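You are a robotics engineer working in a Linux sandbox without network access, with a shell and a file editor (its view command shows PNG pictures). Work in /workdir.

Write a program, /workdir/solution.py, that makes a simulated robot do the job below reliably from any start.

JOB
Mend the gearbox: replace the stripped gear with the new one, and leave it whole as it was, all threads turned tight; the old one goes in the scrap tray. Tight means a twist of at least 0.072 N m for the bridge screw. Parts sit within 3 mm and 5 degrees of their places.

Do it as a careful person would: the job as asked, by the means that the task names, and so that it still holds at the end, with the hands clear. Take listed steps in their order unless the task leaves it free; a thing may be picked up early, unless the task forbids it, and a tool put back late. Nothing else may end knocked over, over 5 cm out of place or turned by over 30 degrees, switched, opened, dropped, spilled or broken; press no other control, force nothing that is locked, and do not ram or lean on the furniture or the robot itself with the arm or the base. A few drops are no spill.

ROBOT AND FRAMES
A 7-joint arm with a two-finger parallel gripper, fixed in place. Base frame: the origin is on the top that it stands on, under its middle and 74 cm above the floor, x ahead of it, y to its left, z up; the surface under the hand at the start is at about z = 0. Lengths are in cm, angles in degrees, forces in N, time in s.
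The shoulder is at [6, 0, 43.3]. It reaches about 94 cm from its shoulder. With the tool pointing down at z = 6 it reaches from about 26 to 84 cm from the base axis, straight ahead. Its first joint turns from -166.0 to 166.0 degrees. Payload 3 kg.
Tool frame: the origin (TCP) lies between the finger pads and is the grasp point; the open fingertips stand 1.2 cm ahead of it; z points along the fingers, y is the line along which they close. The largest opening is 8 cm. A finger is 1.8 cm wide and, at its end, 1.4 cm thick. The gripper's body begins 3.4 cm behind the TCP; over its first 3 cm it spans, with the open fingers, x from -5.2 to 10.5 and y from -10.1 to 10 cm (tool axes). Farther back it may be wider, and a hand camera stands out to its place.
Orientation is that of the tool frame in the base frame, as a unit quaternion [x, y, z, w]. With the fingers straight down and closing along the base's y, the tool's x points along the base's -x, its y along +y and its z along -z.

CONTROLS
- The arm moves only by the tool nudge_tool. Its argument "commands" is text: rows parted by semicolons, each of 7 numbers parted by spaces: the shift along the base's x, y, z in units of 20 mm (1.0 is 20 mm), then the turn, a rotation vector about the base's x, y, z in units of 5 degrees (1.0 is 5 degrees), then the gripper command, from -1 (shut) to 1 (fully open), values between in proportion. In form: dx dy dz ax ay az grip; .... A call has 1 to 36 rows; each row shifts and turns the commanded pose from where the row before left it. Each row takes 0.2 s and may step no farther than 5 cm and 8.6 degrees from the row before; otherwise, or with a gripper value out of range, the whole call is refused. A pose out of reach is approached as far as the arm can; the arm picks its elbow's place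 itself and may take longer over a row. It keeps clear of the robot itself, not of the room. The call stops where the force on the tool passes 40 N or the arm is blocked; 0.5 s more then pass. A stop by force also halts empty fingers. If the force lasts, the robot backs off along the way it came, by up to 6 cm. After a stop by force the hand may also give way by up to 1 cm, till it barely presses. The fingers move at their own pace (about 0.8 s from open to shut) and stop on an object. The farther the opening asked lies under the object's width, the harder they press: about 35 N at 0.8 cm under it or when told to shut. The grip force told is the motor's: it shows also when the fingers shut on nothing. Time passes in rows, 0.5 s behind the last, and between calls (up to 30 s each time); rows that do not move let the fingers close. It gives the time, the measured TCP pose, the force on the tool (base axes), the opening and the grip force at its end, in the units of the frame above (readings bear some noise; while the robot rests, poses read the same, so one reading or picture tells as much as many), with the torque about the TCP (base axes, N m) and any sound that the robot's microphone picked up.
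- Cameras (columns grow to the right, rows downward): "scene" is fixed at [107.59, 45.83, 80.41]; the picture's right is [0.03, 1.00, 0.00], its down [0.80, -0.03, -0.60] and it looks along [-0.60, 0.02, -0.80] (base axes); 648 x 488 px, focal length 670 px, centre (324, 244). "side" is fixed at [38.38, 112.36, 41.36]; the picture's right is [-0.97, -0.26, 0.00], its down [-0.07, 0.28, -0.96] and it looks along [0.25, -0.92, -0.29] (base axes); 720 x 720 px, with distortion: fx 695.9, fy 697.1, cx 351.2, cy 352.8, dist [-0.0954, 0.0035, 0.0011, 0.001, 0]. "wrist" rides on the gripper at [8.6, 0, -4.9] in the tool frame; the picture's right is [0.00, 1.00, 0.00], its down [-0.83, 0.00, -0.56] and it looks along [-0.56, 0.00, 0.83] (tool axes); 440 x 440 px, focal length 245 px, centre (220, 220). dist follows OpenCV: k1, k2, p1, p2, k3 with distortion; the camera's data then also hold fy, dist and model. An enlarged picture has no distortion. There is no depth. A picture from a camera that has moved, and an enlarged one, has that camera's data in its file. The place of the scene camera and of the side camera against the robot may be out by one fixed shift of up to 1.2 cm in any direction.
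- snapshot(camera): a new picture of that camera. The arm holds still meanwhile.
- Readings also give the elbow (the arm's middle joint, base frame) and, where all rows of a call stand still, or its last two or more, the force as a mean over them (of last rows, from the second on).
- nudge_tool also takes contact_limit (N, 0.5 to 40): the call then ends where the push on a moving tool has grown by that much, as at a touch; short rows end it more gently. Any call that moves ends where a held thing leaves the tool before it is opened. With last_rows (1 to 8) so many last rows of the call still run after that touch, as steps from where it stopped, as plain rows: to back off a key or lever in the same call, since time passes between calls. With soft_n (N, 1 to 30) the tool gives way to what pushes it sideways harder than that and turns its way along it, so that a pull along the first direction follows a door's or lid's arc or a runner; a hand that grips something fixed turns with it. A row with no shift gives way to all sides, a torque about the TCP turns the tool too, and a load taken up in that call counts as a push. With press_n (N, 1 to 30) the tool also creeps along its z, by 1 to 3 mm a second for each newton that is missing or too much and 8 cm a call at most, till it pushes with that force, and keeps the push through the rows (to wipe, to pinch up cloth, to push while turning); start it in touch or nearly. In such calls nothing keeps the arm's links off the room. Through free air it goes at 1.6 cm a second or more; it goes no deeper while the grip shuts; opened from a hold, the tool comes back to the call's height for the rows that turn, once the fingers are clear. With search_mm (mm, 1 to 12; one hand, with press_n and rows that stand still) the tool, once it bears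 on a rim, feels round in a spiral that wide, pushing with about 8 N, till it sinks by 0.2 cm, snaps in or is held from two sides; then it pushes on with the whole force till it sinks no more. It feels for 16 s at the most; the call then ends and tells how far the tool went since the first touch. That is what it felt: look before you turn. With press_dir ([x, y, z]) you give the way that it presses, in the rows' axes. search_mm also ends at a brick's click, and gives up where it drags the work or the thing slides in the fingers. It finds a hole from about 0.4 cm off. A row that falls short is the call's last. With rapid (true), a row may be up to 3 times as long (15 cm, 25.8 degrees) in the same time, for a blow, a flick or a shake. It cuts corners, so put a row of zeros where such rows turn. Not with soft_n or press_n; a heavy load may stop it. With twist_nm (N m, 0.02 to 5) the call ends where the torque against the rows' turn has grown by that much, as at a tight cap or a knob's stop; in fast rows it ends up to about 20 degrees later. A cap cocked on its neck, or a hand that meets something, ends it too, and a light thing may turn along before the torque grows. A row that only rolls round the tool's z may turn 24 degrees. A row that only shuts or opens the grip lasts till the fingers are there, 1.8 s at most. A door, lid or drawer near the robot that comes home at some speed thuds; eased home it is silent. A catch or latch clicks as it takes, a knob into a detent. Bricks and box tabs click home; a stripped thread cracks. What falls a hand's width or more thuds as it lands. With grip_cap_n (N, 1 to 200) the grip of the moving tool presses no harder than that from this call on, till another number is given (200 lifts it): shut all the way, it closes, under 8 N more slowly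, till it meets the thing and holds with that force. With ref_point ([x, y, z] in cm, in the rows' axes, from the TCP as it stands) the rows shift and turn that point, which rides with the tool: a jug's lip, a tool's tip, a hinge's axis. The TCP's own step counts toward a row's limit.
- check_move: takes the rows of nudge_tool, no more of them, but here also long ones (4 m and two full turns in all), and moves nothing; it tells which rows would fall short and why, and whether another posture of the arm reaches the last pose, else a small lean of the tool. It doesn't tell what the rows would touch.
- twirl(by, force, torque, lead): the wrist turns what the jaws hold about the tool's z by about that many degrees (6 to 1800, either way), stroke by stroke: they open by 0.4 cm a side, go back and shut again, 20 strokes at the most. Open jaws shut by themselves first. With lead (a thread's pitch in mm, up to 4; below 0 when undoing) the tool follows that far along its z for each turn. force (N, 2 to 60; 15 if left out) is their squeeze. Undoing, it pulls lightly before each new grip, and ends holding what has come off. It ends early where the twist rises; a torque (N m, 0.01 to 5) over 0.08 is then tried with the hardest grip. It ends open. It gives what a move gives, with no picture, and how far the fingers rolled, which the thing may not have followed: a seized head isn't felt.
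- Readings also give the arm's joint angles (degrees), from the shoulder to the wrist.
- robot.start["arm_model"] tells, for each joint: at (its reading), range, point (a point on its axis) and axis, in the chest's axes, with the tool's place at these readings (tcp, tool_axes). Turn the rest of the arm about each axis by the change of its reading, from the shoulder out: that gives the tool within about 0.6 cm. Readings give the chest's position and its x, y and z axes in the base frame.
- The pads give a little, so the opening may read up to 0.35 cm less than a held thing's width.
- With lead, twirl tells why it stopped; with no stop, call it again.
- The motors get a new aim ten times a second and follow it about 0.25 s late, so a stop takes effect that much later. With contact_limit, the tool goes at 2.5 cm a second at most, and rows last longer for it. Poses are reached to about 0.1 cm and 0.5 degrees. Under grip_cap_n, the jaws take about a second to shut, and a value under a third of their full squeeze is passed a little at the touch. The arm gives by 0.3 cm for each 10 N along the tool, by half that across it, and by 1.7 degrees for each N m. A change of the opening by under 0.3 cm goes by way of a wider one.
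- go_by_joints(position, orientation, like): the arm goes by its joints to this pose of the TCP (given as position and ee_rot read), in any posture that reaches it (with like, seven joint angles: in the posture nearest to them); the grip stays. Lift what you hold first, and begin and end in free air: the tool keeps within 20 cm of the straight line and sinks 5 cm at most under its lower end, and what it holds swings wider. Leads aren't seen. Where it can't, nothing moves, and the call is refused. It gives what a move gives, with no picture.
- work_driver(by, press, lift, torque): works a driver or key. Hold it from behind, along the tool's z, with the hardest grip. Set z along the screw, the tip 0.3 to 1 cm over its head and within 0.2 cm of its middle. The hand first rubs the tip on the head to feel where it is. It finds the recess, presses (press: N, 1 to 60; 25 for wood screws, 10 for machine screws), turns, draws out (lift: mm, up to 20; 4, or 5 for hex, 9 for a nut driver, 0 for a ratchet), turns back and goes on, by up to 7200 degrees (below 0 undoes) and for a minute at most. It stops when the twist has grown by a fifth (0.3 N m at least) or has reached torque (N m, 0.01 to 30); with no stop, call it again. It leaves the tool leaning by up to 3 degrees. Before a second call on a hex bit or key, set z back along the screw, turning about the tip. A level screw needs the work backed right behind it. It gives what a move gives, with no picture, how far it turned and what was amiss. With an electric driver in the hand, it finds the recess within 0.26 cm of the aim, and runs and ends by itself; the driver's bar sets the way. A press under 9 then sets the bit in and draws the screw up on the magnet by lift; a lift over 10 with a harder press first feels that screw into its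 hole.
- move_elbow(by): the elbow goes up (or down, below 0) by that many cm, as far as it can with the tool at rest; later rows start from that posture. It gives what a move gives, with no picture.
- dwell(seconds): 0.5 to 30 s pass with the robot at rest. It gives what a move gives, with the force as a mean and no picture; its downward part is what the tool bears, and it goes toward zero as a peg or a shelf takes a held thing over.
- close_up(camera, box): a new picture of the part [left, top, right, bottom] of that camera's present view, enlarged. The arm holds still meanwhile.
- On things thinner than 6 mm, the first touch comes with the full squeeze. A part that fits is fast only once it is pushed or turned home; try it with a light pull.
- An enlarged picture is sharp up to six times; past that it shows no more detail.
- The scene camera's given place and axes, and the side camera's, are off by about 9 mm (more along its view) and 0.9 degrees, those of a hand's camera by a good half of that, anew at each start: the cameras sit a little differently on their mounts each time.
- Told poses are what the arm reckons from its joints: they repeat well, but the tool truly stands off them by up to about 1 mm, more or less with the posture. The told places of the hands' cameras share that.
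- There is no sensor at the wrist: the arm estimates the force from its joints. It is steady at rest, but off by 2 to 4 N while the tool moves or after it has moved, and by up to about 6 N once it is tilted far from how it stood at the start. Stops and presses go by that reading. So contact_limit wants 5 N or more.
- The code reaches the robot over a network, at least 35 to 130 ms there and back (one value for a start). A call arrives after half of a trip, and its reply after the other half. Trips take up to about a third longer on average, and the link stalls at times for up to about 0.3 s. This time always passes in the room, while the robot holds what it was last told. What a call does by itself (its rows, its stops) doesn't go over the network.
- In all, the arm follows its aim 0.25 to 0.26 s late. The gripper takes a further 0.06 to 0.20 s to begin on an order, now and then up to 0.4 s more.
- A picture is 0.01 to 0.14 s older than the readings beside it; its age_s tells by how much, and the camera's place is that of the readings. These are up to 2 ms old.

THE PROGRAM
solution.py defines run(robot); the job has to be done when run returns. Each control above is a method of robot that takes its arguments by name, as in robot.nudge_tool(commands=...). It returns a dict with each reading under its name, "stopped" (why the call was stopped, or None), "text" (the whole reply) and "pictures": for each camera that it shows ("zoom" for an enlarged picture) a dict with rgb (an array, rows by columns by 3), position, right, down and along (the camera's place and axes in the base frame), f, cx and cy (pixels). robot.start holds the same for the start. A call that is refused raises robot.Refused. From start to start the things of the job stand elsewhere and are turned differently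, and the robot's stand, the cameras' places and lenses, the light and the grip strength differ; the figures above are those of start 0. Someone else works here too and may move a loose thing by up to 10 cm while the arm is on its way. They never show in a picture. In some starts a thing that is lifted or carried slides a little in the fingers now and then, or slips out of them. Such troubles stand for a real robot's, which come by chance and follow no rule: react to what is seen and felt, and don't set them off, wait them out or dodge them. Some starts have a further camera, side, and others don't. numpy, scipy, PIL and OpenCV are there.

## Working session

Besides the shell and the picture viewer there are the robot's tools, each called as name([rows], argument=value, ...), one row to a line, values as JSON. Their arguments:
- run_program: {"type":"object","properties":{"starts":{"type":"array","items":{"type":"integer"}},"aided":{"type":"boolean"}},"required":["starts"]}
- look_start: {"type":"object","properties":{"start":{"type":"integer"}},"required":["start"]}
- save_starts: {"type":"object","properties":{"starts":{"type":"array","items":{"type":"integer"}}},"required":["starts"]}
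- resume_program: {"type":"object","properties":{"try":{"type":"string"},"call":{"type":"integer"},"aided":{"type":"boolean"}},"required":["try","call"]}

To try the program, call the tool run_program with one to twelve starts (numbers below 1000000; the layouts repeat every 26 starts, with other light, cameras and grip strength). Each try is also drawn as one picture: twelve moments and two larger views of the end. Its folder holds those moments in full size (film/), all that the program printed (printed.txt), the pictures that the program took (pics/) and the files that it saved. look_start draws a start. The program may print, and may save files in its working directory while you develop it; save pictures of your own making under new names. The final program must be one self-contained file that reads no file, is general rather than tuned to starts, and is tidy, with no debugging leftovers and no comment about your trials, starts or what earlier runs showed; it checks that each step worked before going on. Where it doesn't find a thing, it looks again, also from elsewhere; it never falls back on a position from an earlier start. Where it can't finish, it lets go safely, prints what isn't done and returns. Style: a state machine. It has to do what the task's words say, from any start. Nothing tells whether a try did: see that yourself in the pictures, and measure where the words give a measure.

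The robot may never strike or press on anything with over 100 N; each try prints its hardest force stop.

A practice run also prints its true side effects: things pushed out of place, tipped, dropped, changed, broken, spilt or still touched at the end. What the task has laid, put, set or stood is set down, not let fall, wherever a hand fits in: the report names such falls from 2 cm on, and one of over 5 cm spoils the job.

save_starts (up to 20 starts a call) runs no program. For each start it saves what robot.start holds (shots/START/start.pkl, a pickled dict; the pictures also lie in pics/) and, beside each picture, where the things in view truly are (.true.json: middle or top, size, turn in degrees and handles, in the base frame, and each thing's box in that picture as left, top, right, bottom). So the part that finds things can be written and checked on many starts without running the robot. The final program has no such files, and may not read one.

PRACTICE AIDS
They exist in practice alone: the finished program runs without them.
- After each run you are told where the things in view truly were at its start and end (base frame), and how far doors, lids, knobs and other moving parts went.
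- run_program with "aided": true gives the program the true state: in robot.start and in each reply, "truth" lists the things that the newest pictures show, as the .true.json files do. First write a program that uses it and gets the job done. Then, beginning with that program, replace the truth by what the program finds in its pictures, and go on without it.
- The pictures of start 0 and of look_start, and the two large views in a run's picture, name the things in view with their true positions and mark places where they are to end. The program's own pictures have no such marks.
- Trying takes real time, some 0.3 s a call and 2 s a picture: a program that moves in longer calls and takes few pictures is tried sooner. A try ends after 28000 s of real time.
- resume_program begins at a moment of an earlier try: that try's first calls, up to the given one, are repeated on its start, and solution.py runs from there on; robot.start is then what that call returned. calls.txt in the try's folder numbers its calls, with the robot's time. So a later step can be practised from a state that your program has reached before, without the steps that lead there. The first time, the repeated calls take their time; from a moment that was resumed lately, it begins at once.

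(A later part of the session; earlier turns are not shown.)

```bash
cd /workdir && ls && cat build.sh && wc -l src/* && cat src/a_head.py src/b_arm.py
```

```text
__pycache__
build.sh
dev
pics
runs
shots
solution.py
src
start0
#!/bin/sh
cd /workdir; cat src/[a-z]_*.py > solution.py
[ "$1" = dev ] && cat dev/spy.py >> solution.py
python3 -m py_compile solution.py && wc -l solution.py
   62 src/a_head.py
   91 src/b_arm.py
  249 src/c_vision.py
  155 src/d_table.py
  409 src/f_job.py
  966 total
"""Replace the stripped gear of a gearbox with the new one and close the gearbox again.

Lengths are in cm, angles in degrees, forces in N.  The gearbox's own frame has its origin on
the table under the middle shaft and its x along the bridge, toward the brass gear.
"""
import cv2
import numpy as np
from scipy import ndimage
from scipy.optimize import least_squares, minimize
from scipy.spatial import ConvexHull
from scipy.spatial.transform import Rotation

UP = np.array([0.0, 0.0, 1.0])
SHOULDER = np.array([6.0, 0.0, 0.0])
FINGERTIP = 1.23        # how far the fingertips stand ahead of the TCP
FINGER_WIDTH = 1.8


def unit(angle):
    """The level direction with this heading."""
    return np.array([np.cos(np.radians(angle)), np.sin(np.radians(angle)), 0.0])


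def bearing(vector):
    return float(np.degrees(np.arctan2(vector[1], vector[0])))


def wrap(angle, period=360.0):
    return (angle + period / 2) % period - period / 2


def turn(vector):
    """The rotation matrix of a rotation vector in degrees."""
    return Rotation.from_rotvec(np.radians(vector)).as_matrix()


def at_height(point, z):
    return np.array([point[0], point[1], z], float)


def tool_axes(heading, lean=(0.0, 0.0, 0.0)):
    """The tool pointing down with its camera toward heading, its fingers leaning along lean."""
    x = unit(heading)
    return turn(np.cross(lean, UP)) @ np.column_stack([x, np.cross(-UP, x), -UP])


def attitude(axes):
    """The heading and the lean that give these tool axes."""
    fingers = axes[:, 2]
    lean = unit(bearing(fingers)) * np.degrees(np.arccos(min(1.0, -fingers[2])))
    return bearing((turn(np.cross(lean, UP)).T @ axes)[:, 0]), lean


def reach(point):
    return float(np.hypot(*(point - SHOULDER)[:2]))


def lean_to_reach(point):
    """How far the fingers have to lean outward to get at a point near the table."""
    return float(np.clip(2.2 * (reach(point) - 75.0), 0.0, 30.0))


class Arm:
    """Turns goals into rows and keeps track of the commanded pose.

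    Headings are not wrapped: the wrist's roll covers ROLL_RANGE, counted from the arm's bearing.
    """

    ROLL_RANGE = (70.0, 382.0)

    def __init__(self, robot):
        self.robot = robot
        self.width = robot.start["opening"]
        self.adopt(robot.start)

    def read(self, reply):
        self.reply = reply
        self.position = np.array(reply["position"], float)
        self.axes = Rotation.from_quat(reply["ee_rot"]).as_matrix()
        self.opening = reply["opening"]
        self.force = np.array(reply.get("mean force", reply["wrist_force"]), float)
        return reply

    def adopt(self, reply):
        """Take the measured pose as the commanded one, as the robot does after a stop."""
        self.read(reply)
        self.aim, self.aim_axes = self.position.copy(), self.axes.copy()
        heading, self.lean = attitude(self.axes)
        rough = bearing(self.aim - SHOULDER) + 180.0 - reply["joint angles"][6]
        self.heading = rough + wrap(heading - rough)

    @property
    def pose(self):
        return Pose(self.position, self.axes)

    def headings(self, point, heading, period=360.0):
        """The equivalents of a heading that the wrist reaches at point, most central first."""
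        low, high = np.add(self.ROLL_RANGE, bearing(point - SHOULDER))
        first = low + (heading - low) % period
        return sorted(np.arange(first, high, period), key=lambda h: abs(h - (low + high) / 2))

    def row(self, shift=(0, 0, 0), spin=(0, 0, 0)):
        numbers = [*np.divide(shift, 2.0), *np.divide(spin, 5.0), np.clip(self.width / 4 - 1, -1, 1)]
        return " ".join(f"{number:.5f}" for number in numbers)

    def plan(self, point=None, heading=None, lean=None, width=None, step=3.0, spin=8.0, hold=0):
        """The rows that lead to a pose, which becomes the commanded one."""
        point = self.aim if point is None else np.array(point, float)
        heading = self.heading if heading is None else heading
        lean = self.lean if lean is None else np.array(lean, float)
        self.width = self.width if width is None else width
        angle = np.hypot(heading - self.heading, np.linalg.norm(lean - self.lean))
        count = int(max(1, np.ceil(np.linalg.norm(point - self.aim) / step), np.ceil(angle / spin)))
        rows, axes = [], self.aim_axes
        for part in np.arange(1, count + 1) / count:
            goal = tool_axes(self.heading + part * (heading - self.heading),
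                             self.lean + part * (lean - self.lean))
            rows.append(self.row((point - self.aim) / count,
                                 Rotation.from_matrix(goal @ axes.T).as_rotvec(degrees=True)))
            axes = goal
        self.aim, self.aim_axes, self.heading, self.lean = point.copy(), axes, heading, lean
        return rows + [self.row()] * hold

    def send(self, rows, **options):
        """Run rows; False if they were cut short."""
        for first in range(0, len(rows), 36):
            reply = self.read(self.robot.nudge_tool(commands="; ".join(rows[first:first + 36]),
                                                    **options))
            if reply["stopped"] or "out of reach" in reply["text"]:
                self.adopt(reply)
                return False
        return True

    def move(self, point=None, heading=None, lean=None, width=None, step=3.0, spin=8.0, hold=0,
             **options):
        return self.send(self.plan(point, heading, lean, width, step, spin, hold), **options)

    def settle(self, point, heading=None, lean=None, **options):
        """Move in free air, then take out what the readings show to be left."""
        point = np.array(point, float)
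        arrived = self.move(point, heading, lean, **options)
        heading, lean = self.heading, self.lean
        for _ in range(3):
            if not arrived:
                break
            off_axes = Rotation.from_matrix(self.axes @ self.aim_axes.T).magnitude()
            if np.linalg.norm(self.position - point) < 0.05 and np.degrees(off_axes) < 0.3:
                break
            self.adopt(self.reply)
            arrived = self.move(point, heading, lean)
        return arrived
```

```bash
cd /workdir && cat src/c_vision.py
```

```text
# ---------------------------------------------------------------- the parts

BRIDGE_HALF = np.array([9.0, 1.2])     # half its length and width
BRIDGE_THICK = 0.6
BRIDGE_SEAT = 7.4                      # height of the posts
SCREW_SPAN = 7.9                       # from the middle shaft to a screw
SHAFT_SPAN = 3.8                       # from the middle shaft to an outer one
SHAFT_TOP = 8.2
WHEEL_TEETH, WHEEL_RADIUS, WHEEL_THICK = 26, 2.8, 0.8
PINION_TEETH, PINION_RADIUS, PINION_TOP = 12, 1.4, 2.2
HOUSING_HALF, HOUSING_TOP = (10.0, 4.5), 4.1
LITTER_HEIGHT = 3.2                    # of the other things that lie on the table
TRAY_SIZE, TRAY_HEIGHT, TRAY_FLOOR = (13.0, 11.0), 2.8, 0.4


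class Part:
    """A loose part: how high above its underside the fingertips take it, how wide it is there,
    its seat in the gearbox, and its tints against the table's (ranges, and what shows its teeth)."""

    def __init__(self, name, tip, width, seat, colour=None, contrast=None):
        self.name, self.tip, self.width, self.seat = name, tip, width, np.array(seat, float)
        self.colour, self.contrast = colour, contrast


BRIDGE = Part("bridge", 0.1, 2.35, (0, 0, BRIDGE_SEAT))
BRASS = Part("brass gear", 0.97, 2.16, (SHAFT_SPAN, 0, 5.3),
             colour=((0.04, 0.3), (0.22, 0.9), (-1.2, 0.6)), contrast=(0, 1, 0))
OLD = Part("stripped gear", 2.3, 1.5, (0, 0, 4.2))
NEW = Part("new gear", 2.3, 1.5, (0, 0, 4.2),
           colour=((-0.12, -0.02), (-0.24, -0.08), (-0.45, 0.8)), contrast=(0, -2, 1))


class Pose:
    """A part's place (the middle of its underside) and its axes."""

    def __init__(self, origin, axes):
        self.origin, self.axes = np.array(origin, float), np.array(axes, float)

    @classmethod
    def level(cls, origin, yaw):
        return cls(origin, turn(yaw * UP))

    @property
    def yaw(self):
        return bearing(self.axes[:, 0])

    @property
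    def tilt(self):
        return float(np.degrees(np.arccos(np.clip(self.axes[2, 2], -1, 1))))

    def __call__(self, points):
        """Points of the part's own frame in the outer frame."""
        return np.asarray(points, float) @ self.axes.T + self.origin

    def local(self, points):
        return (np.asarray(points, float) - self.origin) @ self.axes

    def __matmul__(self, other):
        return Pose(self(other.origin), self.axes @ other.axes)

    def inverse(self):
        return Pose(-self.origin @ self.axes, self.axes.T)

    def moved(self, shift=(0, 0, 0), spin=(0, 0, 0)):
        """Shifted along and turned about its own axes."""
        return self @ Pose(shift, turn(spin))


# ---------------------------------------------------------------- pictures

class View:
    """A picture with its camera, whose told pose is corrected by mount (in its own axes) and by
    shift (in the base frame)."""

    def __init__(self, picture, mount=np.zeros(6), shift=np.zeros(3)):
        self.rgb = cv2.GaussianBlur(np.asarray(picture["rgb"], np.float32), (0, 0), 0.6)
        told = np.column_stack([picture["right"], picture["down"], picture["along"]])
        self.told = Pose(picture["position"] + shift, Rotation.from_matrix(told).as_matrix())
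        self.focal = picture["f"]
        self.centre = np.array([picture["cx"], picture["cy"]]) - 0.5
        self.correct(mount)

    def correct(self, mount):
        self.camera = self.told.moved(mount[:3], mount[3:])

    def project(self, points):
        local = self.camera.local(points)
        return local[..., :2] / np.maximum(local[..., 2:], 1e-3) * self.focal + self.centre

    def on_plane(self, pixels, z):
        """Where the rays of these pixels meet the level plane at z."""
        flat = (np.asarray(pixels, float) - self.centre) / self.focal
        rays = np.concatenate([flat, np.ones_like(flat[..., :1])], -1) @ self.camera.axes.T
        drop = np.minimum(rays[..., 2:], -1e-3)
        return self.camera.origin + rays * (z - self.camera.origin[2]) / drop

    def shows(self, pixels, margin=1.0):
        size = np.array(self.rgb.shape[1::-1]) - 1
        return np.all((pixels >= margin) & (pixels <= size - margin), axis=-1)

    def scale(self, point):
        """Pixels per cm at a point."""
        return self.focal / self.camera.local(point)[2]

    def blue(self):
        red, green, blue = np.moveaxis(self.rgb, -1, 0)
        return blue - (red + green) / 2

    def tints(self):
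        """Redness, yellowness and brightness, as logarithms."""
        red, green, blue = np.moveaxis(np.log(self.rgb + 6.0), -1, 0)
        return (cv2.GaussianBlur(red - green, (0, 0), 0.8), cv2.GaussianBlur(green - blue, (0, 0), 0.8),
                np.log(self.rgb.mean(-1) + 6.0))


class Eye:
    """The wrist camera."""

    def __init__(self, robot, arm):
        self.robot, self.arm = robot, arm
        self.mount, self.shift = np.zeros(6), np.zeros(3)
        self.wide = View(robot.start["pictures"]["wrist"])
        self.place = arm.pose.inverse() @ self.wide.told

    def look(self, middle=None, radius=None):
        """The whole view, or an enlarged one of a ball."""
        size = len(self.wide.rgb)
        corner, side = np.zeros(2), size
        if middle is not None:
            self.wide.told = self.arm.pose @ self.place
            self.wide.correct(self.mount)
            side = min(size, 2.4 * radius * self.wide.scale(middle))
            corner = np.clip(self.wide.project(middle) - side / 2, 0, size - side)
        box = [int(value) for value in (*corner, *(corner + side))]
        return View(self.robot.close_up(camera="wrist", box=box)["pictures"]["zoom"],
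                    self.mount, self.shift)


def sample(image, pixels):
    return ndimage.map_coordinates(image, [pixels[..., 1], pixels[..., 0]], order=1, mode="nearest")


def blobs(mask, least):
    """The pixels (column, row) of each connected patch of a mask."""
    count, labels, stats, _ = cv2.connectedComponentsWithStats(mask.astype(np.uint8))
    return [np.argwhere(labels == label)[:, ::-1] for label in range(1, count)
            if stats[label, cv2.CC_STAT_AREA] >= least]


def rectangle(points):
    """Middle, heading of the long side, length and width of the least rectangle round points."""
    middle, (length, width), angle = cv2.minAreaRect(points[:, :2].astype(np.float32))
    if length < width:
        length, width, angle = width, length, angle + 90
    return at_height(middle, 0.0), angle, length, width


# ---------------------------------------------------------------- the bridge

def spot_bridges(view, z):
    """Rough poses of the blue bars that match the bridge lying at z, the best match first."""
    blue = view.blue()
    mask = (blue > 25) & (blue > 0.42 * view.rgb[..., 2])
    mask = cv2.morphologyEx(mask.astype(np.uint8), cv2.MORPH_CLOSE, np.ones((3, 3), np.uint8))
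    found = []
    for pixels in blobs(mask, 120):
        points = view.on_plane(pixels, z + BRIDGE_THICK / 2)
        middle, yaw, length, width = rectangle(points)
        misfit = abs(length - 2 * BRIDGE_HALF[0] - 0.3) + 2 * abs(width - 2 * BRIDGE_HALF[1] - 0.4)
        if misfit < 3.0 and np.linalg.norm(middle - SHOULDER) < 95:
            found.append((misfit, Pose.level(at_height(middle, z), yaw)))
    return [pose for _, pose in sorted(found, key=lambda item: item[0])]


def bridge_outline(view, pose, reach):
    """Pair points of the bridge's outline with the blue edges within reach (cm) of them.

    Gives the points (bridge frame), the edges' pixels, their normals and the share that was found.
    """
    corners = np.array([[x * BRIDGE_HALF[0], y * BRIDGE_HALF[1], z]
                        for x in (-1, 1) for y in (-1, 1) for z in (0.0, BRIDGE_THICK)])
    flat = view.project(pose(corners))
    hull = ConvexHull(flat).vertices
    points, normals = [], []
    for first, second in zip(hull, np.roll(hull, -1)):
        length = np.linalg.norm(corners[second] - corners[first])
        if length > 1.0:
            parts = np.linspace(0.25 / length, 1 - 0.25 / length, 40 if length > 5 else 14)[:, None]
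            along = (flat[second] - flat[first]) / np.linalg.norm(flat[second] - flat[first])
            points.append(corners[first] + parts * (corners[second] - corners[first]))
            normals.append(np.tile([along[1], -along[0]], (len(parts), 1)))
    points, normals = np.concatenate(points), np.concatenate(normals)
    pixels = view.project(pose(points))
    span = max(3.0, reach * view.scale(pose.origin))
    offsets = np.arange(-span - 3, span + 3.01, 0.5)
    profiles = sample(view.blue(), pixels[:, None] + offsets[:, None] * normals[:, None])
    drops = profiles[:, :-4] - profiles[:, 4:]
    inner, outer = profiles[:, :-12], profiles[:, 12:]
    real = (inner > 25) & (outer < 0.35 * inner)
    best = np.argmax(np.where(real, drops[:, 4:-4], -1), axis=1)
    rows = np.arange(len(points))
    near = best[:, None] + 4 + np.arange(-4, 5)
    weights = np.maximum(drops[rows[:, None], near], 1e-3) ** 2
    edges = pixels + normals * ((weights * offsets[near + 2]).sum(1) / weights.sum(1))[:, None]
    good = real[rows, best] & view.shows(edges, 3.0)
    return points[good], edges[good], normals[good], good.mean()


def fit_bridge(views, posed, spreads, reaches=(1.0, 0.4, 0.15, 0.15)):
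    """Fit numbers, each within about its spread of zero, so that the bridge posed(numbers)
    matches its outline in all views.  Gives them and the share of the outline that agrees."""
    numbers = np.zeros(len(spreads))
    for reach in reaches:
        pose = posed(numbers)
        pairs = [bridge_outline(view, pose, reach) for view in views]

        def gaps(trial):
            pose = posed(trial)
            return np.concatenate([((view.project(pose(points)) - edges) * normals).sum(1)
                                   for view, (points, edges, normals, _) in zip(views, pairs)])

        numbers = least_squares(lambda trial: np.append(gaps(trial), trial / spreads), numbers,
                                loss="soft_l1" if reach > 0.3 else "cauchy", x_scale=spreads).x
    final = gaps(numbers)
    agree = np.mean([pair[3] for pair in pairs]) * (np.abs(final) < 1.5).mean() if len(final) else 0.0
    return numbers, agree


def locate_bridge(views, rough):
    """The pose of the bridge lying level near a rough one, or None."""
    def posed(numbers):
        return rough.moved([*numbers[:2], 0.0], numbers[2] * UP)

    numbers, agree = fit_bridge(views, posed, np.array([2.0, 2.0, 10.0]))
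    return posed(numbers) if agree > 0.6 else None


def calibrate(views, rough):
    """The camera's mount and the bridge's pose from views all round it, or None."""
    def posed(numbers):
        for view in views:
            view.correct(numbers[3:])
        return rough.moved([*numbers[:2], 0.0], numbers[2] * UP)

    numbers, agree = fit_bridge(views, posed, np.array([2.0, 2.0, 10.0] + [1.0] * 6),
                                reaches=(1.8, 1.0, 0.4, 0.15, 0.15))
    return (numbers[3:], posed(numbers)) if agree > 0.7 else None
```

```bash
cd /workdir && cat src/d_table.py
```

```text
# ---------------------------------------------------------------- the table and the gears

def disc(radius, cell):
    steps = np.arange(-round(radius / cell), round(radius / cell) + 1) * cell
    return steps[:, None] + 1j * steps[None]


def without_specks(mask, least):
    labels, _ = ndimage.label(mask, np.ones((3, 3)))
    return mask & (np.bincount(labels.ravel())[labels] >= least)


def box_points(xs, ys, z):
    """Points about 1 cm apart over a level rectangle."""
    across = [np.linspace(low, high, int(np.ceil(high - low)) + 1) for low, high in (xs, ys)]
    return np.array([[x, y, z] for x in across[0] for y in across[1]])


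HAND = np.concatenate([box_points((-2.6, 2.6), (-10.2, 10.2), -3.4),      # its underside
                       box_points((-5.4, -2.6), (-3.0, 3.0), -5.0),
                       box_points((2.6, 11.0), (-2.0, 2.0), -5.0)])


def grip_pose(part, place, heading, slant=0.0):
    """The tool's pose for a part standing at place, the fingers leaning toward the camera by slant."""
    axes = tool_axes(heading, slant * unit(heading))
    tips = place + (part.tip + FINGER_WIDTH / 2 * np.sin(np.radians(slant))) * UP
    return Pose(tips - FINGERTIP * axes[:, 2], axes)


class TableMap:
    """The table round the gearbox as a view from above shows it, in cells along the gearbox's axes."""

    CELL = 0.25
    X, Y = np.meshgrid(np.arange(-44.0, 44.0, CELL), np.arange(-34.0, 34.0, CELL), indexing="ij")

    def __init__(self, view, gearbox):
        self.view, self.gearbox = view, gearbox
        self.points = gearbox(np.stack([self.X, self.Y, 0 * self.X], -1))
        self.seen = view.shows(view.project(self.points))
        self.table = np.zeros(3)
        cells = self.colours(0.0)[:, self.seen & self.within(26.0, 19.0)]
        self.table = np.median(cells[:, np.abs(cells[1] - np.median(cells[1])) < 0.08], axis=1)
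        taken = self.taken()
        self.room = self.distance(taken)
        self.inland = self.distance(self.distance(~taken) > 7.5) - 7.5
        self.heights = np.max([LITTER_HEIGHT * (self.room < 1.0),
                               HOUSING_TOP * self.within(*np.add(HOUSING_HALF, 1.0)),
                               (BRASS.seat[2] + WHEEL_THICK) * self.within(7.5, WHEEL_RADIUS + 1.0),
                               SHAFT_TOP * self.within(*(BRIDGE_HALF + 1.0))], axis=0)

    def within(self, half_length, half_width):
        return (np.abs(self.X) <= half_length) & (np.abs(self.Y) <= half_width)

    def distance(self, mask):
        return ndimage.distance_transform_edt(~mask) * self.CELL

    def at(self, layer, points):
        """A layer's values under points of the base frame."""
        local = self.gearbox.local(points)
        return sample(layer, (local[..., 1::-1] - [self.Y[0, 0], self.X[0, 0]]) / self.CELL)

    def colours(self, z):
        """Redness, yellowness and brightness, against the table's, of what lies at height z."""
        pixels = self.view.project(self.points + z * UP)
        return np.array([sample(image, pixels) - table
                         for image, table in zip(self.view.tints(), self.table)])

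    def taken(self):
        """The cells that are not seen to be bare table."""
        red, yellow, bright = self.colours(0.0)
        lines = np.abs(bright - cv2.medianBlur(bright.astype(np.float32), 5)) > 0.1
        odd = (np.abs(red) > 0.06) | (np.abs(yellow) > 0.085) | (np.abs(bright + 0.15) > 0.5) | lines
        return ~without_specks(~without_specks(odd, 6) & self.seen, 800)

    def crowding(self, points):
        """How badly the hand's points come near the things on the table or reach beyond it."""
        low = np.maximum(self.at(self.heights, points) + 0.7 - points[..., 2], 0.0)
        beyond = np.clip(1.5 - self.at(self.inland, points), 0.0, 3.0)
        return low.sum(-1) + 0.1 * beyond.sum(-1)

    def parking(self, part, headings):
        """The best free place to set a part down, and the tool's heading there; or None."""
        if part is BRIDGE:
            outline = box_points((-BRIDGE_HALF[0], BRIDGE_HALF[0]), (-BRIDGE_HALF[1], BRIDGE_HALF[1]), 0)
        else:
            outline = np.array([WHEEL_RADIUS * unit(angle) for angle in range(0, 360, 20)])
        outline = np.concatenate([outline, box_points((-1, 1), (-3.5, 3.5), 0)])
        places = self.points[(self.room > 3.5) & (self.inland > 5.0)][::23]
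        places = places[[40.0 < reach(place) < 73.0 for place in places]]
        best = (np.inf, None)
        for heading in headings if len(places) else []:
            tool = grip_pose(part, np.zeros(3), heading)
            room = self.at(self.room, places[:, None] + tool(outline)).min(1)
            cost = (2 * np.maximum(3.0 - room, 0.0) + self.crowding(places[:, None] + tool(HAND))
                    + 0.3 * np.maximum(9.0 - self.at(self.inland, places), 0.0)
                    + 0.03 * np.linalg.norm(places - self.gearbox.origin, axis=1)
                    + 0.002 * abs(heading - headings[0]) + np.where(room > 0.8, 0.0, np.inf))
            if cost.min() < best[0]:
                best = (cost.min(), (places[np.argmin(cost)], heading))
        return best[1]

    def spot_gears(self, gear, z):
        """Where round patches of this gear's colour lie at height z, the best match first."""
        colours = self.colours(z + WHEEL_THICK)
        low, high = np.array(gear.colour).T[..., None, None]
        mask = (np.all((colours > low) & (colours < high), axis=0) & self.seen).astype(np.float32)
        radius = np.abs(disc(4.5, self.CELL))
        face, ring = radius < 2.3, (radius > 3.3) & (radius < 4.5)
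        score = cv2.filter2D(mask, -1, face / face.sum() - ring / ring.sum()) * (self.inland > 1.0)
        found = []
        while score.max() > 0.45 and len(found) < 3:
            best = self.points[np.unravel_index(np.argmax(score), score.shape)]
            score[np.linalg.norm(self.points - best, axis=-1) < 5.0] = 0.0
            found.append(best + z * UP)
        return found


def spot_tray(view):
    """The pose of the orange tray, or None."""
    red, yellow, _ = view.tints()
    mask = ndimage.binary_opening((red > 0.42) & (yellow > 0.3), np.ones((3, 3)))
    for pixels in sorted(blobs(mask, 400), key=len, reverse=True):
        middle, yaw, length, width = rectangle(view.on_plane(pixels, TRAY_HEIGHT))
        if abs(length - TRAY_SIZE[0]) + abs(width - TRAY_SIZE[1]) < 3.0:
            return Pose.level(middle, yaw)
    return None


def find_teeth(view, middle, count, radius, contrast, reach):
    """Look for a level ring of teeth with these tips within reach of middle.

    Gives its middle, the heading of one tooth, and how clearly (0 to 1) the teeth stand out.
    """
    cell = 0.04
    kernel, flat = disc(radius, cell), disc(radius + reach, cell)
    ring = (np.abs(kernel) > radius - 0.38) & (np.abs(kernel) < radius - 0.08)
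    points = middle + np.stack([flat.real, flat.imag, 0 * flat.real], -1)
    image = sum(weight * tint for weight, tint in zip(contrast, view.tints()))
    patch = sample(image, view.project(points)).astype(float)

    def mean(values, weights):
        edge = len(kernel) // 2
        return cv2.filter2D(values, -1, weights * ring / ring.sum())[edge:-edge, edge:-edge]

    wave = np.exp(1j * count * np.angle(kernel))
    match = mean(patch, wave.real) + 1j * mean(patch, wave.imag)
    best = np.unravel_index(np.argmax(np.abs(match)), match.shape)
    peak = np.maximum(np.abs(match) - 0.9 * np.abs(match[best]), 0.0)
    offset = (np.array(ndimage.center_of_mass(peak)) - len(match) // 2) * cell
    spread = np.sqrt(2 * max(mean(patch ** 2, 1.0)[best] - mean(patch, 1.0)[best] ** 2, 1e-4))
    return (middle + at_height(offset, 0.0), np.degrees(np.angle(match[best])) / count,
            2 * np.abs(match[best]) / spread)
```

```bash
cd /workdir && cat src/f_job.py
```

```text
# ---------------------------------------------------------------- the job

CARRY_HEIGHT = 14.0         # of the TCP: what it holds clears the shafts and the loose screws
CROSSING_HEIGHT = 38.0      # of the TCP: clear of the standing leaflet
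WHEEL_PITCH = 360.0 / WHEEL_TEETH
PINION_PITCH = 360.0 / PINION_TEETH
HEAD_TOUCH = 9.63           # height of the TCP with the shut fingers on a seated screw's head
THREAD_PITCH = 0.08
STROKE = (85.0, 365.0)      # headings between which a screw is turned, from the arm's bearing
TIGHT_PRESS = 33.0          # fingertips that slip on a head under this push twist it by 0.11 N m


class Trouble(Exception):
    """A step did not work."""


class Screw:
    """A bridge screw: where it stands and the TCP's height at a touch on its seated head."""

    def __init__(self, place):
        self.place, self.seated = place, HEAD_TOUCH
        self.low, self.high = np.add(STROKE, bearing(place - SHOULDER))

    def at(self, above):
        return at_height(self.place, self.seated + above)


class Job:
    """The state machine: each state does one step, checks it and names the next state."""

    def __init__(self, robot):
        self.robot = robot
        self.arm = Arm(robot)
        self.eye = Eye(robot, self.arm)
        self.gearbox = self.map = None
        self.screws = []
        self.part = self.grip = None        # what is held, and its pose in the tool's frame
        self.parked = {}
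        self.pinion = 0.0                   # how far the new gear's pinion stands turned

    def run(self):
        state, failures = self.find_gearbox, {}
        while state:
            try:
                state = state()
            except (Trouble, self.robot.Refused) as trouble:
                failures[state.__name__] = failures.get(state.__name__, 0) + 1
                print(f"{state.__name__}: {trouble}")
                if failures[state.__name__] > 3:
                    return self.give_up(state)
        print("The gearbox is mended.")

    # ------------------------------------------------------------ states

    def find_gearbox(self):
        self.rise(CROSSING_HEIGHT)
        scene = View(self.robot.snapshot(camera="scene")["pictures"]["scene"])
        for rough in spot_bridges(scene, BRIDGE_SEAT):
            view = self.overlook(rough.origin)
            for bridge in spot_bridges(view, BRIDGE_SEAT):
                if self.measure_gearbox(view, bridge):
                    return self.loosen_screws
        raise Trouble("the gearbox is not in sight")

    def loosen_screws(self):
        if not self.screws:
            self.feel_screws()
        for screw in self.screws:
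            self.unscrew(screw)
        return self.remove_bridge

    def remove_bridge(self):
        self.park(BRIDGE)
        return self.remove_brass_gear

    def remove_brass_gear(self):
        self.park(BRASS)
        return self.scrap_old_gear

    def scrap_old_gear(self):
        tray = spot_tray(self.survey().view)
        if tray is None:
            raise Trouble("the scrap tray is not in sight")
        self.pick_from_seat(OLD)
        self.lay_in_tray(tray)
        return self.fit_new_gear

    def fit_new_gear(self):
        gear, pinion = self.find_gear(NEW)
        self.pick(NEW, gear, *self.approach(NEW, gear.origin))
        offset = self.arm.heading - gear.yaw

        def cost(teeth):
            across = abs(wrap(teeth * WHEEL_PITCH + offset, 180.0))
            return abs(wrap(teeth * WHEEL_PITCH + pinion, PINION_PITCH)) + max(0.0, across - 35.0)

        turned = WHEEL_PITCH * min(range(WHEEL_TEETH), key=cost)
        self.pinion = wrap(turned + pinion, PINION_PITCH)
        self.insert(turned, 180.0)
        return self.fit_brass_gear

    def fit_brass_gear(self):
        gear, _ = self.find_gear(BRASS)
        self.pick(BRASS, gear, *self.approach(BRASS, gear.origin))
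        meshing = -self.pinion * PINION_TEETH / WHEEL_TEETH
        across = gear.yaw - self.arm.heading
        self.insert(across + wrap(meshing - across, WHEEL_PITCH), 180.0)
        return self.fit_bridge

    def fit_bridge(self):
        bridge = self.find_bridge()
        headings = self.arm.headings(bridge.origin, bridge.yaw, 180.0)
        self.pick(BRIDGE, bridge, *self.approach(BRIDGE, bridge.origin, headings))
        self.insert(0.0, 360.0)
        return self.tighten_screws

    def tighten_screws(self):
        for screw in self.screws:
            self.screw_in(screw)
        for screw in self.screws:
            self.tighten(screw)
        return self.finish

    def finish(self):
        self.survey()
        return None

    def give_up(self, state):
        print(f"Not done: {state.__name__.replace('_', ' ')} and what follows it.")

    # ------------------------------------------------------------ moving

    def must(self, worked, what):
        if not worked:
            raise Trouble(what)

    def rise(self, z):
        self.must(self.arm.move(at_height(self.arm.aim, max(self.arm.aim[2], z)), step=2.0),
                  "the way up is blocked")

    def travel(self, point, heading, lean=(0, 0, 0), width=None):
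        """Go to a point above the work, by way of the carrying height."""
        if self.arm.aim[2] < CARRY_HEIGHT - 0.5:
            self.rise(CARRY_HEIGHT)
        over = at_height(point, max(point[2], CARRY_HEIGHT))
        self.must(self.arm.move(over, heading, lean, width, step=2.5, hold=1), "the way is blocked")
        if point[2] < CARRY_HEIGHT:
            self.must(self.arm.settle(point, step=1.5), "the way down is blocked")

    def lower(self, point, press=0.0):
        """Sink slowly to a point and press on by so many cm; gives how far above it the hand stays."""
        self.arm.move(point - press * UP, step=0.25, hold=2, contact_limit=14)
        return self.arm.position[2] - point[2]

    # ------------------------------------------------------------ looking

    def overlook(self, point):
        """A view straight down on all that lies round a point."""
        outward = bearing(point - SHOULDER)
        self.travel(at_height(point - 10.4 * unit(outward), 36.0), outward + 360, 34 * unit(outward), 8.0)
        return self.eye.look()

    def survey(self):
        self.map = TableMap(self.overlook(self.gearbox.origin), self.gearbox)
        return self.map

    def inspect(self, point, radius):
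        """An enlarged view from above of what lies at a point."""
        outward = bearing(point - SHOULDER)
        far = reach(point) > 68.0
        heading = outward + (360 if far else 180)
        self.travel(at_height(point - 5.5 * unit(heading), CARRY_HEIGHT + point[2] / 2), heading,
                    (20 if far else 0) * unit(heading), 8.0)
        return self.eye.look(point, radius)

    def measure_gearbox(self, overview, rough):
        """Look at the bridge from all sides, which also shows how the camera sits on the hand."""
        outward = bearing(rough.origin - SHOULDER)
        first = outward + 360 + np.clip(wrap(rough.yaw + 90 - outward, 180.0), -15, 15)
        views = [overview]
        for quarter, (back, z) in enumerate([(3.0, 17.0), (0.0, 18.0)] * 2):
            heading = first - 90 * quarter
            self.travel(at_height(rough.origin - back * unit(heading), z), heading)
            views.append(self.eye.look(rough.origin, 10.5))
        result = calibrate(views, rough)
        if result is None:
            return False
        self.eye.mount, bridge = result
        overview.correct(self.eye.mount)
        rims = np.array([[[end * SHAFT_SPAN, side * 1.9, -1.3] for side in (-1, 1)] for end in (1, -1)])
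        yellow = sample(overview.tints()[1], overview.project(bridge(rims))).mean(1)
        self.gearbox = Pose.level(at_height(bridge.origin, 0.0), bridge.yaw + 180 * np.argmax(yellow))
        return abs(yellow[0] - yellow[1]) > 0.2

    def find_gear(self, part):
        """A gear's pose on the table, its x through a gap of the wheel, and its pinion's turn."""
        for rough in self.survey().spot_gears(part, 0.0):
            view = self.inspect(rough, 5.0)
            middle, tooth, clear = find_teeth(view, rough + WHEEL_THICK * UP, WHEEL_TEETH, WHEEL_RADIUS,
                                              part.contrast, 2.0)
            if clear > 0.5:
                gear = Pose.level(at_height(middle, 0.0), tooth + WHEEL_PITCH / 2)
                _, tooth, _ = find_teeth(view, at_height(middle, PINION_TOP), PINION_TEETH, PINION_RADIUS,
                                         (0, 0, 1), 0.08)
                return gear, tooth - gear.yaw
        raise Trouble(f"the {part.name} is not in sight")

    def find_bridge(self):
        """The bridge's pose on the table, its x as when it was set down."""
        for rough in spot_bridges(self.survey().view, 0.0):
            bridge = locate_bridge([self.inspect(rough.origin, 10.5)], rough)
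            if bridge:
                was = self.parked[BRIDGE].yaw
                return Pose.level(bridge.origin, was + wrap(bridge.yaw - was, 180.0))
        raise Trouble("the bridge is not in sight")

    # ------------------------------------------------------------ picking and placing

    def seat(self, part, turned=0.0):
        return self.gearbox.moved(part.seat, turned * UP)

    def approach(self, part, place, headings=None):
        """The heading and the slant at which the hand gets at a part with most room."""
        outward, lean = bearing(place - SHOULDER), lean_to_reach(place)
        if headings is None:
            headings = outward + (np.arange(315.0, 376.0, 5.0) if lean else np.arange(90.0, 376.0, 5.0))
        ways = [(heading, lean / np.cos(np.radians(heading - outward)) if lean else 0.0)
                for heading in headings]
        return min(ways, key=lambda way: self.map.crowding(grip_pose(part, place, *way)(HAND))
                   + 0.1 * way[1] + 0.001 * abs(way[0] - self.arm.heading))

    def pick(self, part, pose, heading, slant=0.0):
        arm = self.arm
        tool = grip_pose(part, pose.origin, heading, slant)
        self.travel(tool.origin + 2.0 * UP, heading, slant * unit(heading), part.width + 1.6)
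        self.must(self.lower(tool.origin) < 0.25, f"the fingers do not get round the {part.name}")
        arm.settle(tool.origin)
        arm.move(width=0.0, hold=5)
        if abs(arm.opening - part.width) > 0.25:
            arm.move(width=part.width + 1.6, hold=3)
            raise Trouble(f"the fingers have missed the {part.name}")
        self.part, self.grip = part, arm.pose.inverse() @ pose
        self.grip.origin[1] = 0.0
        clear = max(1.0, SHAFT_TOP + 0.3 - pose.origin[2]) if pose.origin[2] > 1.0 else 1.0
        self.must(arm.move(arm.position + clear * UP, step=0.3, contact_limit=14),
                  f"the {part.name} does not come free")
        self.rise(CARRY_HEIGHT)

    def pick_from_seat(self, part):
        seat = self.seat(part)
        self.pick(part, seat, self.arm.headings(seat.origin, seat.yaw, 180.0)[0])

    def bring(self, pose, above):
        """Carry the held part to above a pose; gives the TCP's place for the pose itself."""
        tool = pose @ self.grip.inverse()
        heading, lean = attitude(tool.axes)
        headings = self.arm.headings(tool.origin, heading)
        self.must(headings, f"the wrist cannot turn the {self.part.name} so")
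        self.travel(tool.origin + above * UP, headings[0], lean)
        self.must(abs(self.arm.opening - self.part.width) < 0.35, f"the {self.part.name} has slipped out")
        return tool.origin

    def release(self):
        self.arm.move(self.arm.aim + max(0.0, self.arm.position[2] - self.arm.aim[2]) * UP, hold=1)
        self.arm.move(width=self.part.width + 1.2, hold=3)
        self.part = self.grip = None
        self.arm.move(self.arm.aim + 2.0 * UP, step=0.7)
        self.rise(CARRY_HEIGHT)

    def set_down(self, pose):
        self.must(self.lower(self.bring(pose, 1.5), 0.15) < 0.5, f"the {self.part.name} does not come down")
        self.release()

    def park(self, part):
        seat = self.seat(part)
        outward, heading = bearing(seat.origin - SHOULDER), self.arm.headings(seat.origin, seat.yaw, 180.0)[0]
        spot = self.survey().parking(part, sorted(outward + np.arange(105.0, 350.0, 10.0),
                                                  key=lambda other: abs(other - heading)))
        self.must(spot, f"there is no room for the {part.name}")
        self.pick_from_seat(part)
        self.parked[part] = Pose.level(spot[0], seat.yaw + spot[1] - heading)
        self.set_down(self.parked[part])

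    def lay_in_tray(self, tray):
        place = tray.origin + TRAY_FLOOR * UP
        if lean_to_reach(place):
            place = place - 1.3 * unit(bearing(place - SHOULDER))
        heading, slant = self.approach(OLD, place)
        axes = tool_axes(heading, slant * unit(heading)) @ self.grip.axes
        self.set_down(Pose(place + WHEEL_RADIUS * np.sin(np.radians(slant)) * UP, axes))

    def insert(self, turned, period):
        """Slide the held part down its shaft, turned so or by a multiple of period more."""
        part = self.part
        options = []
        for more in np.arange(0.0, 360.0, period):
            tool = self.seat(part, turned + more) @ self.grip.inverse()
            heading, lean = attitude(tool.axes)
            for heading in self.arm.headings(tool.origin, heading):
                options.append((abs(heading - bearing(tool.origin - SHOULDER) - 226.0), turned + more))
        seat = self.seat(part, min(options)[1])
        point = self.bring(seat, SHAFT_TOP + 0.8 - seat.origin[2])
        short = self.lower(point, 0.2)
        self.must(short < 0.2, f"the {part.name} stays {short:.1f} cm above its seat")
        self.release()

    # ------------------------------------------------------------ the screws

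    def touch_head(self, screw):
        """The TCP's height with the shut fingers resting on a screw's head."""
        self.travel(screw.at(1.0), screw.low + 140, width=0.0)
        self.lower(screw.at(-0.3))
        z = self.arm.position[2]
        self.arm.move(screw.at(1.0), step=0.7)
        return z

    def pinch(self, screw, heading):
        """Shut the fingers on a screw's head; False if it is not between them."""
        arm = self.arm
        arm.move(heading=heading, width=1.8, spin=22.0)
        arm.settle(screw.at(-0.32), step=0.4)
        arm.move(width=0.0, hold=4)
        return 0.6 < arm.opening < 1.0

    def feel_screws(self):
        """Find the screws by touch; what they are off by corrects all later pictures."""
        screws = [Screw(self.gearbox([end * SCREW_SPAN, 0, 0])) for end in (-1, 1)]
        for screw in screws:
            screw.seated = self.touch_head(screw)
            self.must(abs(screw.seated - HEAD_TOUCH) < 0.25, "a screw's head is not where it was seen")
            self.arm.move(width=1.8, hold=2)
            for heading in (screw.low + 90, screw.low):
                self.must(self.pinch(screw, heading), "the fingers have missed a screw")
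                across = self.arm.axes[:, 1]
                screw.place = screw.place + at_height(across, 0) * ((self.arm.position - screw.place) @ across)
                self.arm.move(width=1.8, hold=2)
        shift = (screws[0].place + screws[1].place) / 2 - self.gearbox.origin
        self.eye.shift = self.eye.shift + shift
        self.gearbox = Pose(self.gearbox.origin + shift, self.gearbox.axes)
        self.screws = screws

    def stroke(self, screw, inward):
        """Turn a screw as far as the wrist goes, and let go of it."""
        arm = self.arm
        first, last = (screw.high, screw.low) if inward else (screw.low, screw.high)
        self.must(self.pinch(screw, first), "the fingers have missed a screw")
        push = arm.plan(arm.aim - 0.08 * UP) if inward else []
        arm.send(push + arm.plan(heading=last, spin=22.0))
        arm.move(width=1.8, hold=1)

    def unscrew(self, screw):
        arm = self.arm
        self.travel(screw.at(1.2), screw.low, width=1.8)
        for strokes in (8, 1, 1, 2, 2):
            for _ in range(strokes):
                self.stroke(screw, inward=False)
            self.must(self.pinch(screw, screw.high), "the fingers have missed a screw")
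            start = arm.position
            arm.move(start + 0.35 * UP, step=0.12, hold=2)
            free = arm.position[2] - start[2] > 0.2 and arm.opening > 0.6
            arm.move(start + 0.1 * UP, step=0.12)
            arm.move(width=1.8, hold=2)
            if free:
                return
        raise Trouble("a screw does not come out of its thread")

    def screw_in(self, screw):
        strokes = 9
        for _ in range(4):
            self.travel(screw.at(1.2), screw.high, width=1.8)
            for _ in range(strokes):
                self.stroke(screw, inward=True)
            proud = self.touch_head(screw) - screw.seated
            if proud < 0.04:
                return
            strokes = int(min(9, 2 + proud / THREAD_PITCH * 360 / (screw.high - screw.low)))
        raise Trouble("a screw does not go in")

    def press_head(self, screw, heading):
        """Push the shut fingertips squarely on a screw's head; False if they do not bear on it."""
        arm = self.arm
        arm.settle(screw.at(0.3), heading, spin=20.0)
        arm.move(hold=3)
        unloaded, step = arm.force, -0.8 * UP
        for _ in range(7):
            if not arm.move(arm.aim + step, step=0.4, hold=3):
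                return False
            force = arm.force - unloaded
            if force[2] > TIGHT_PRESS - 1.5 and np.hypot(*force[:2]) < 3.0:
                break
            step = at_height(0.02 * force, -0.03 * (TIGHT_PRESS + 2.0 - force[2]))
        return force[2] > TIGHT_PRESS - 4.0 and abs(arm.position[2] - screw.seated) < 0.1

    def tighten(self, screw):
        """Twist with the fingertips pressed on the head, which does not depend on the grip's strength."""
        arm = self.arm
        self.travel(screw.at(1.0), screw.low + 175, width=0.0)
        twists = 0
        for _ in range(6):
            if self.press_head(screw, screw.low + 175):
                twists += arm.move(heading=arm.heading - 70, spin=5.0) and arm.position[2] > screw.seated - 0.1
            arm.move(at_height(arm.aim, screw.seated + 0.4), step=0.8)
            if twists == 3:
                return
        raise Trouble("the fingertips do not hold on a screw's head")


def run(robot):
    Job(robot).run()
```

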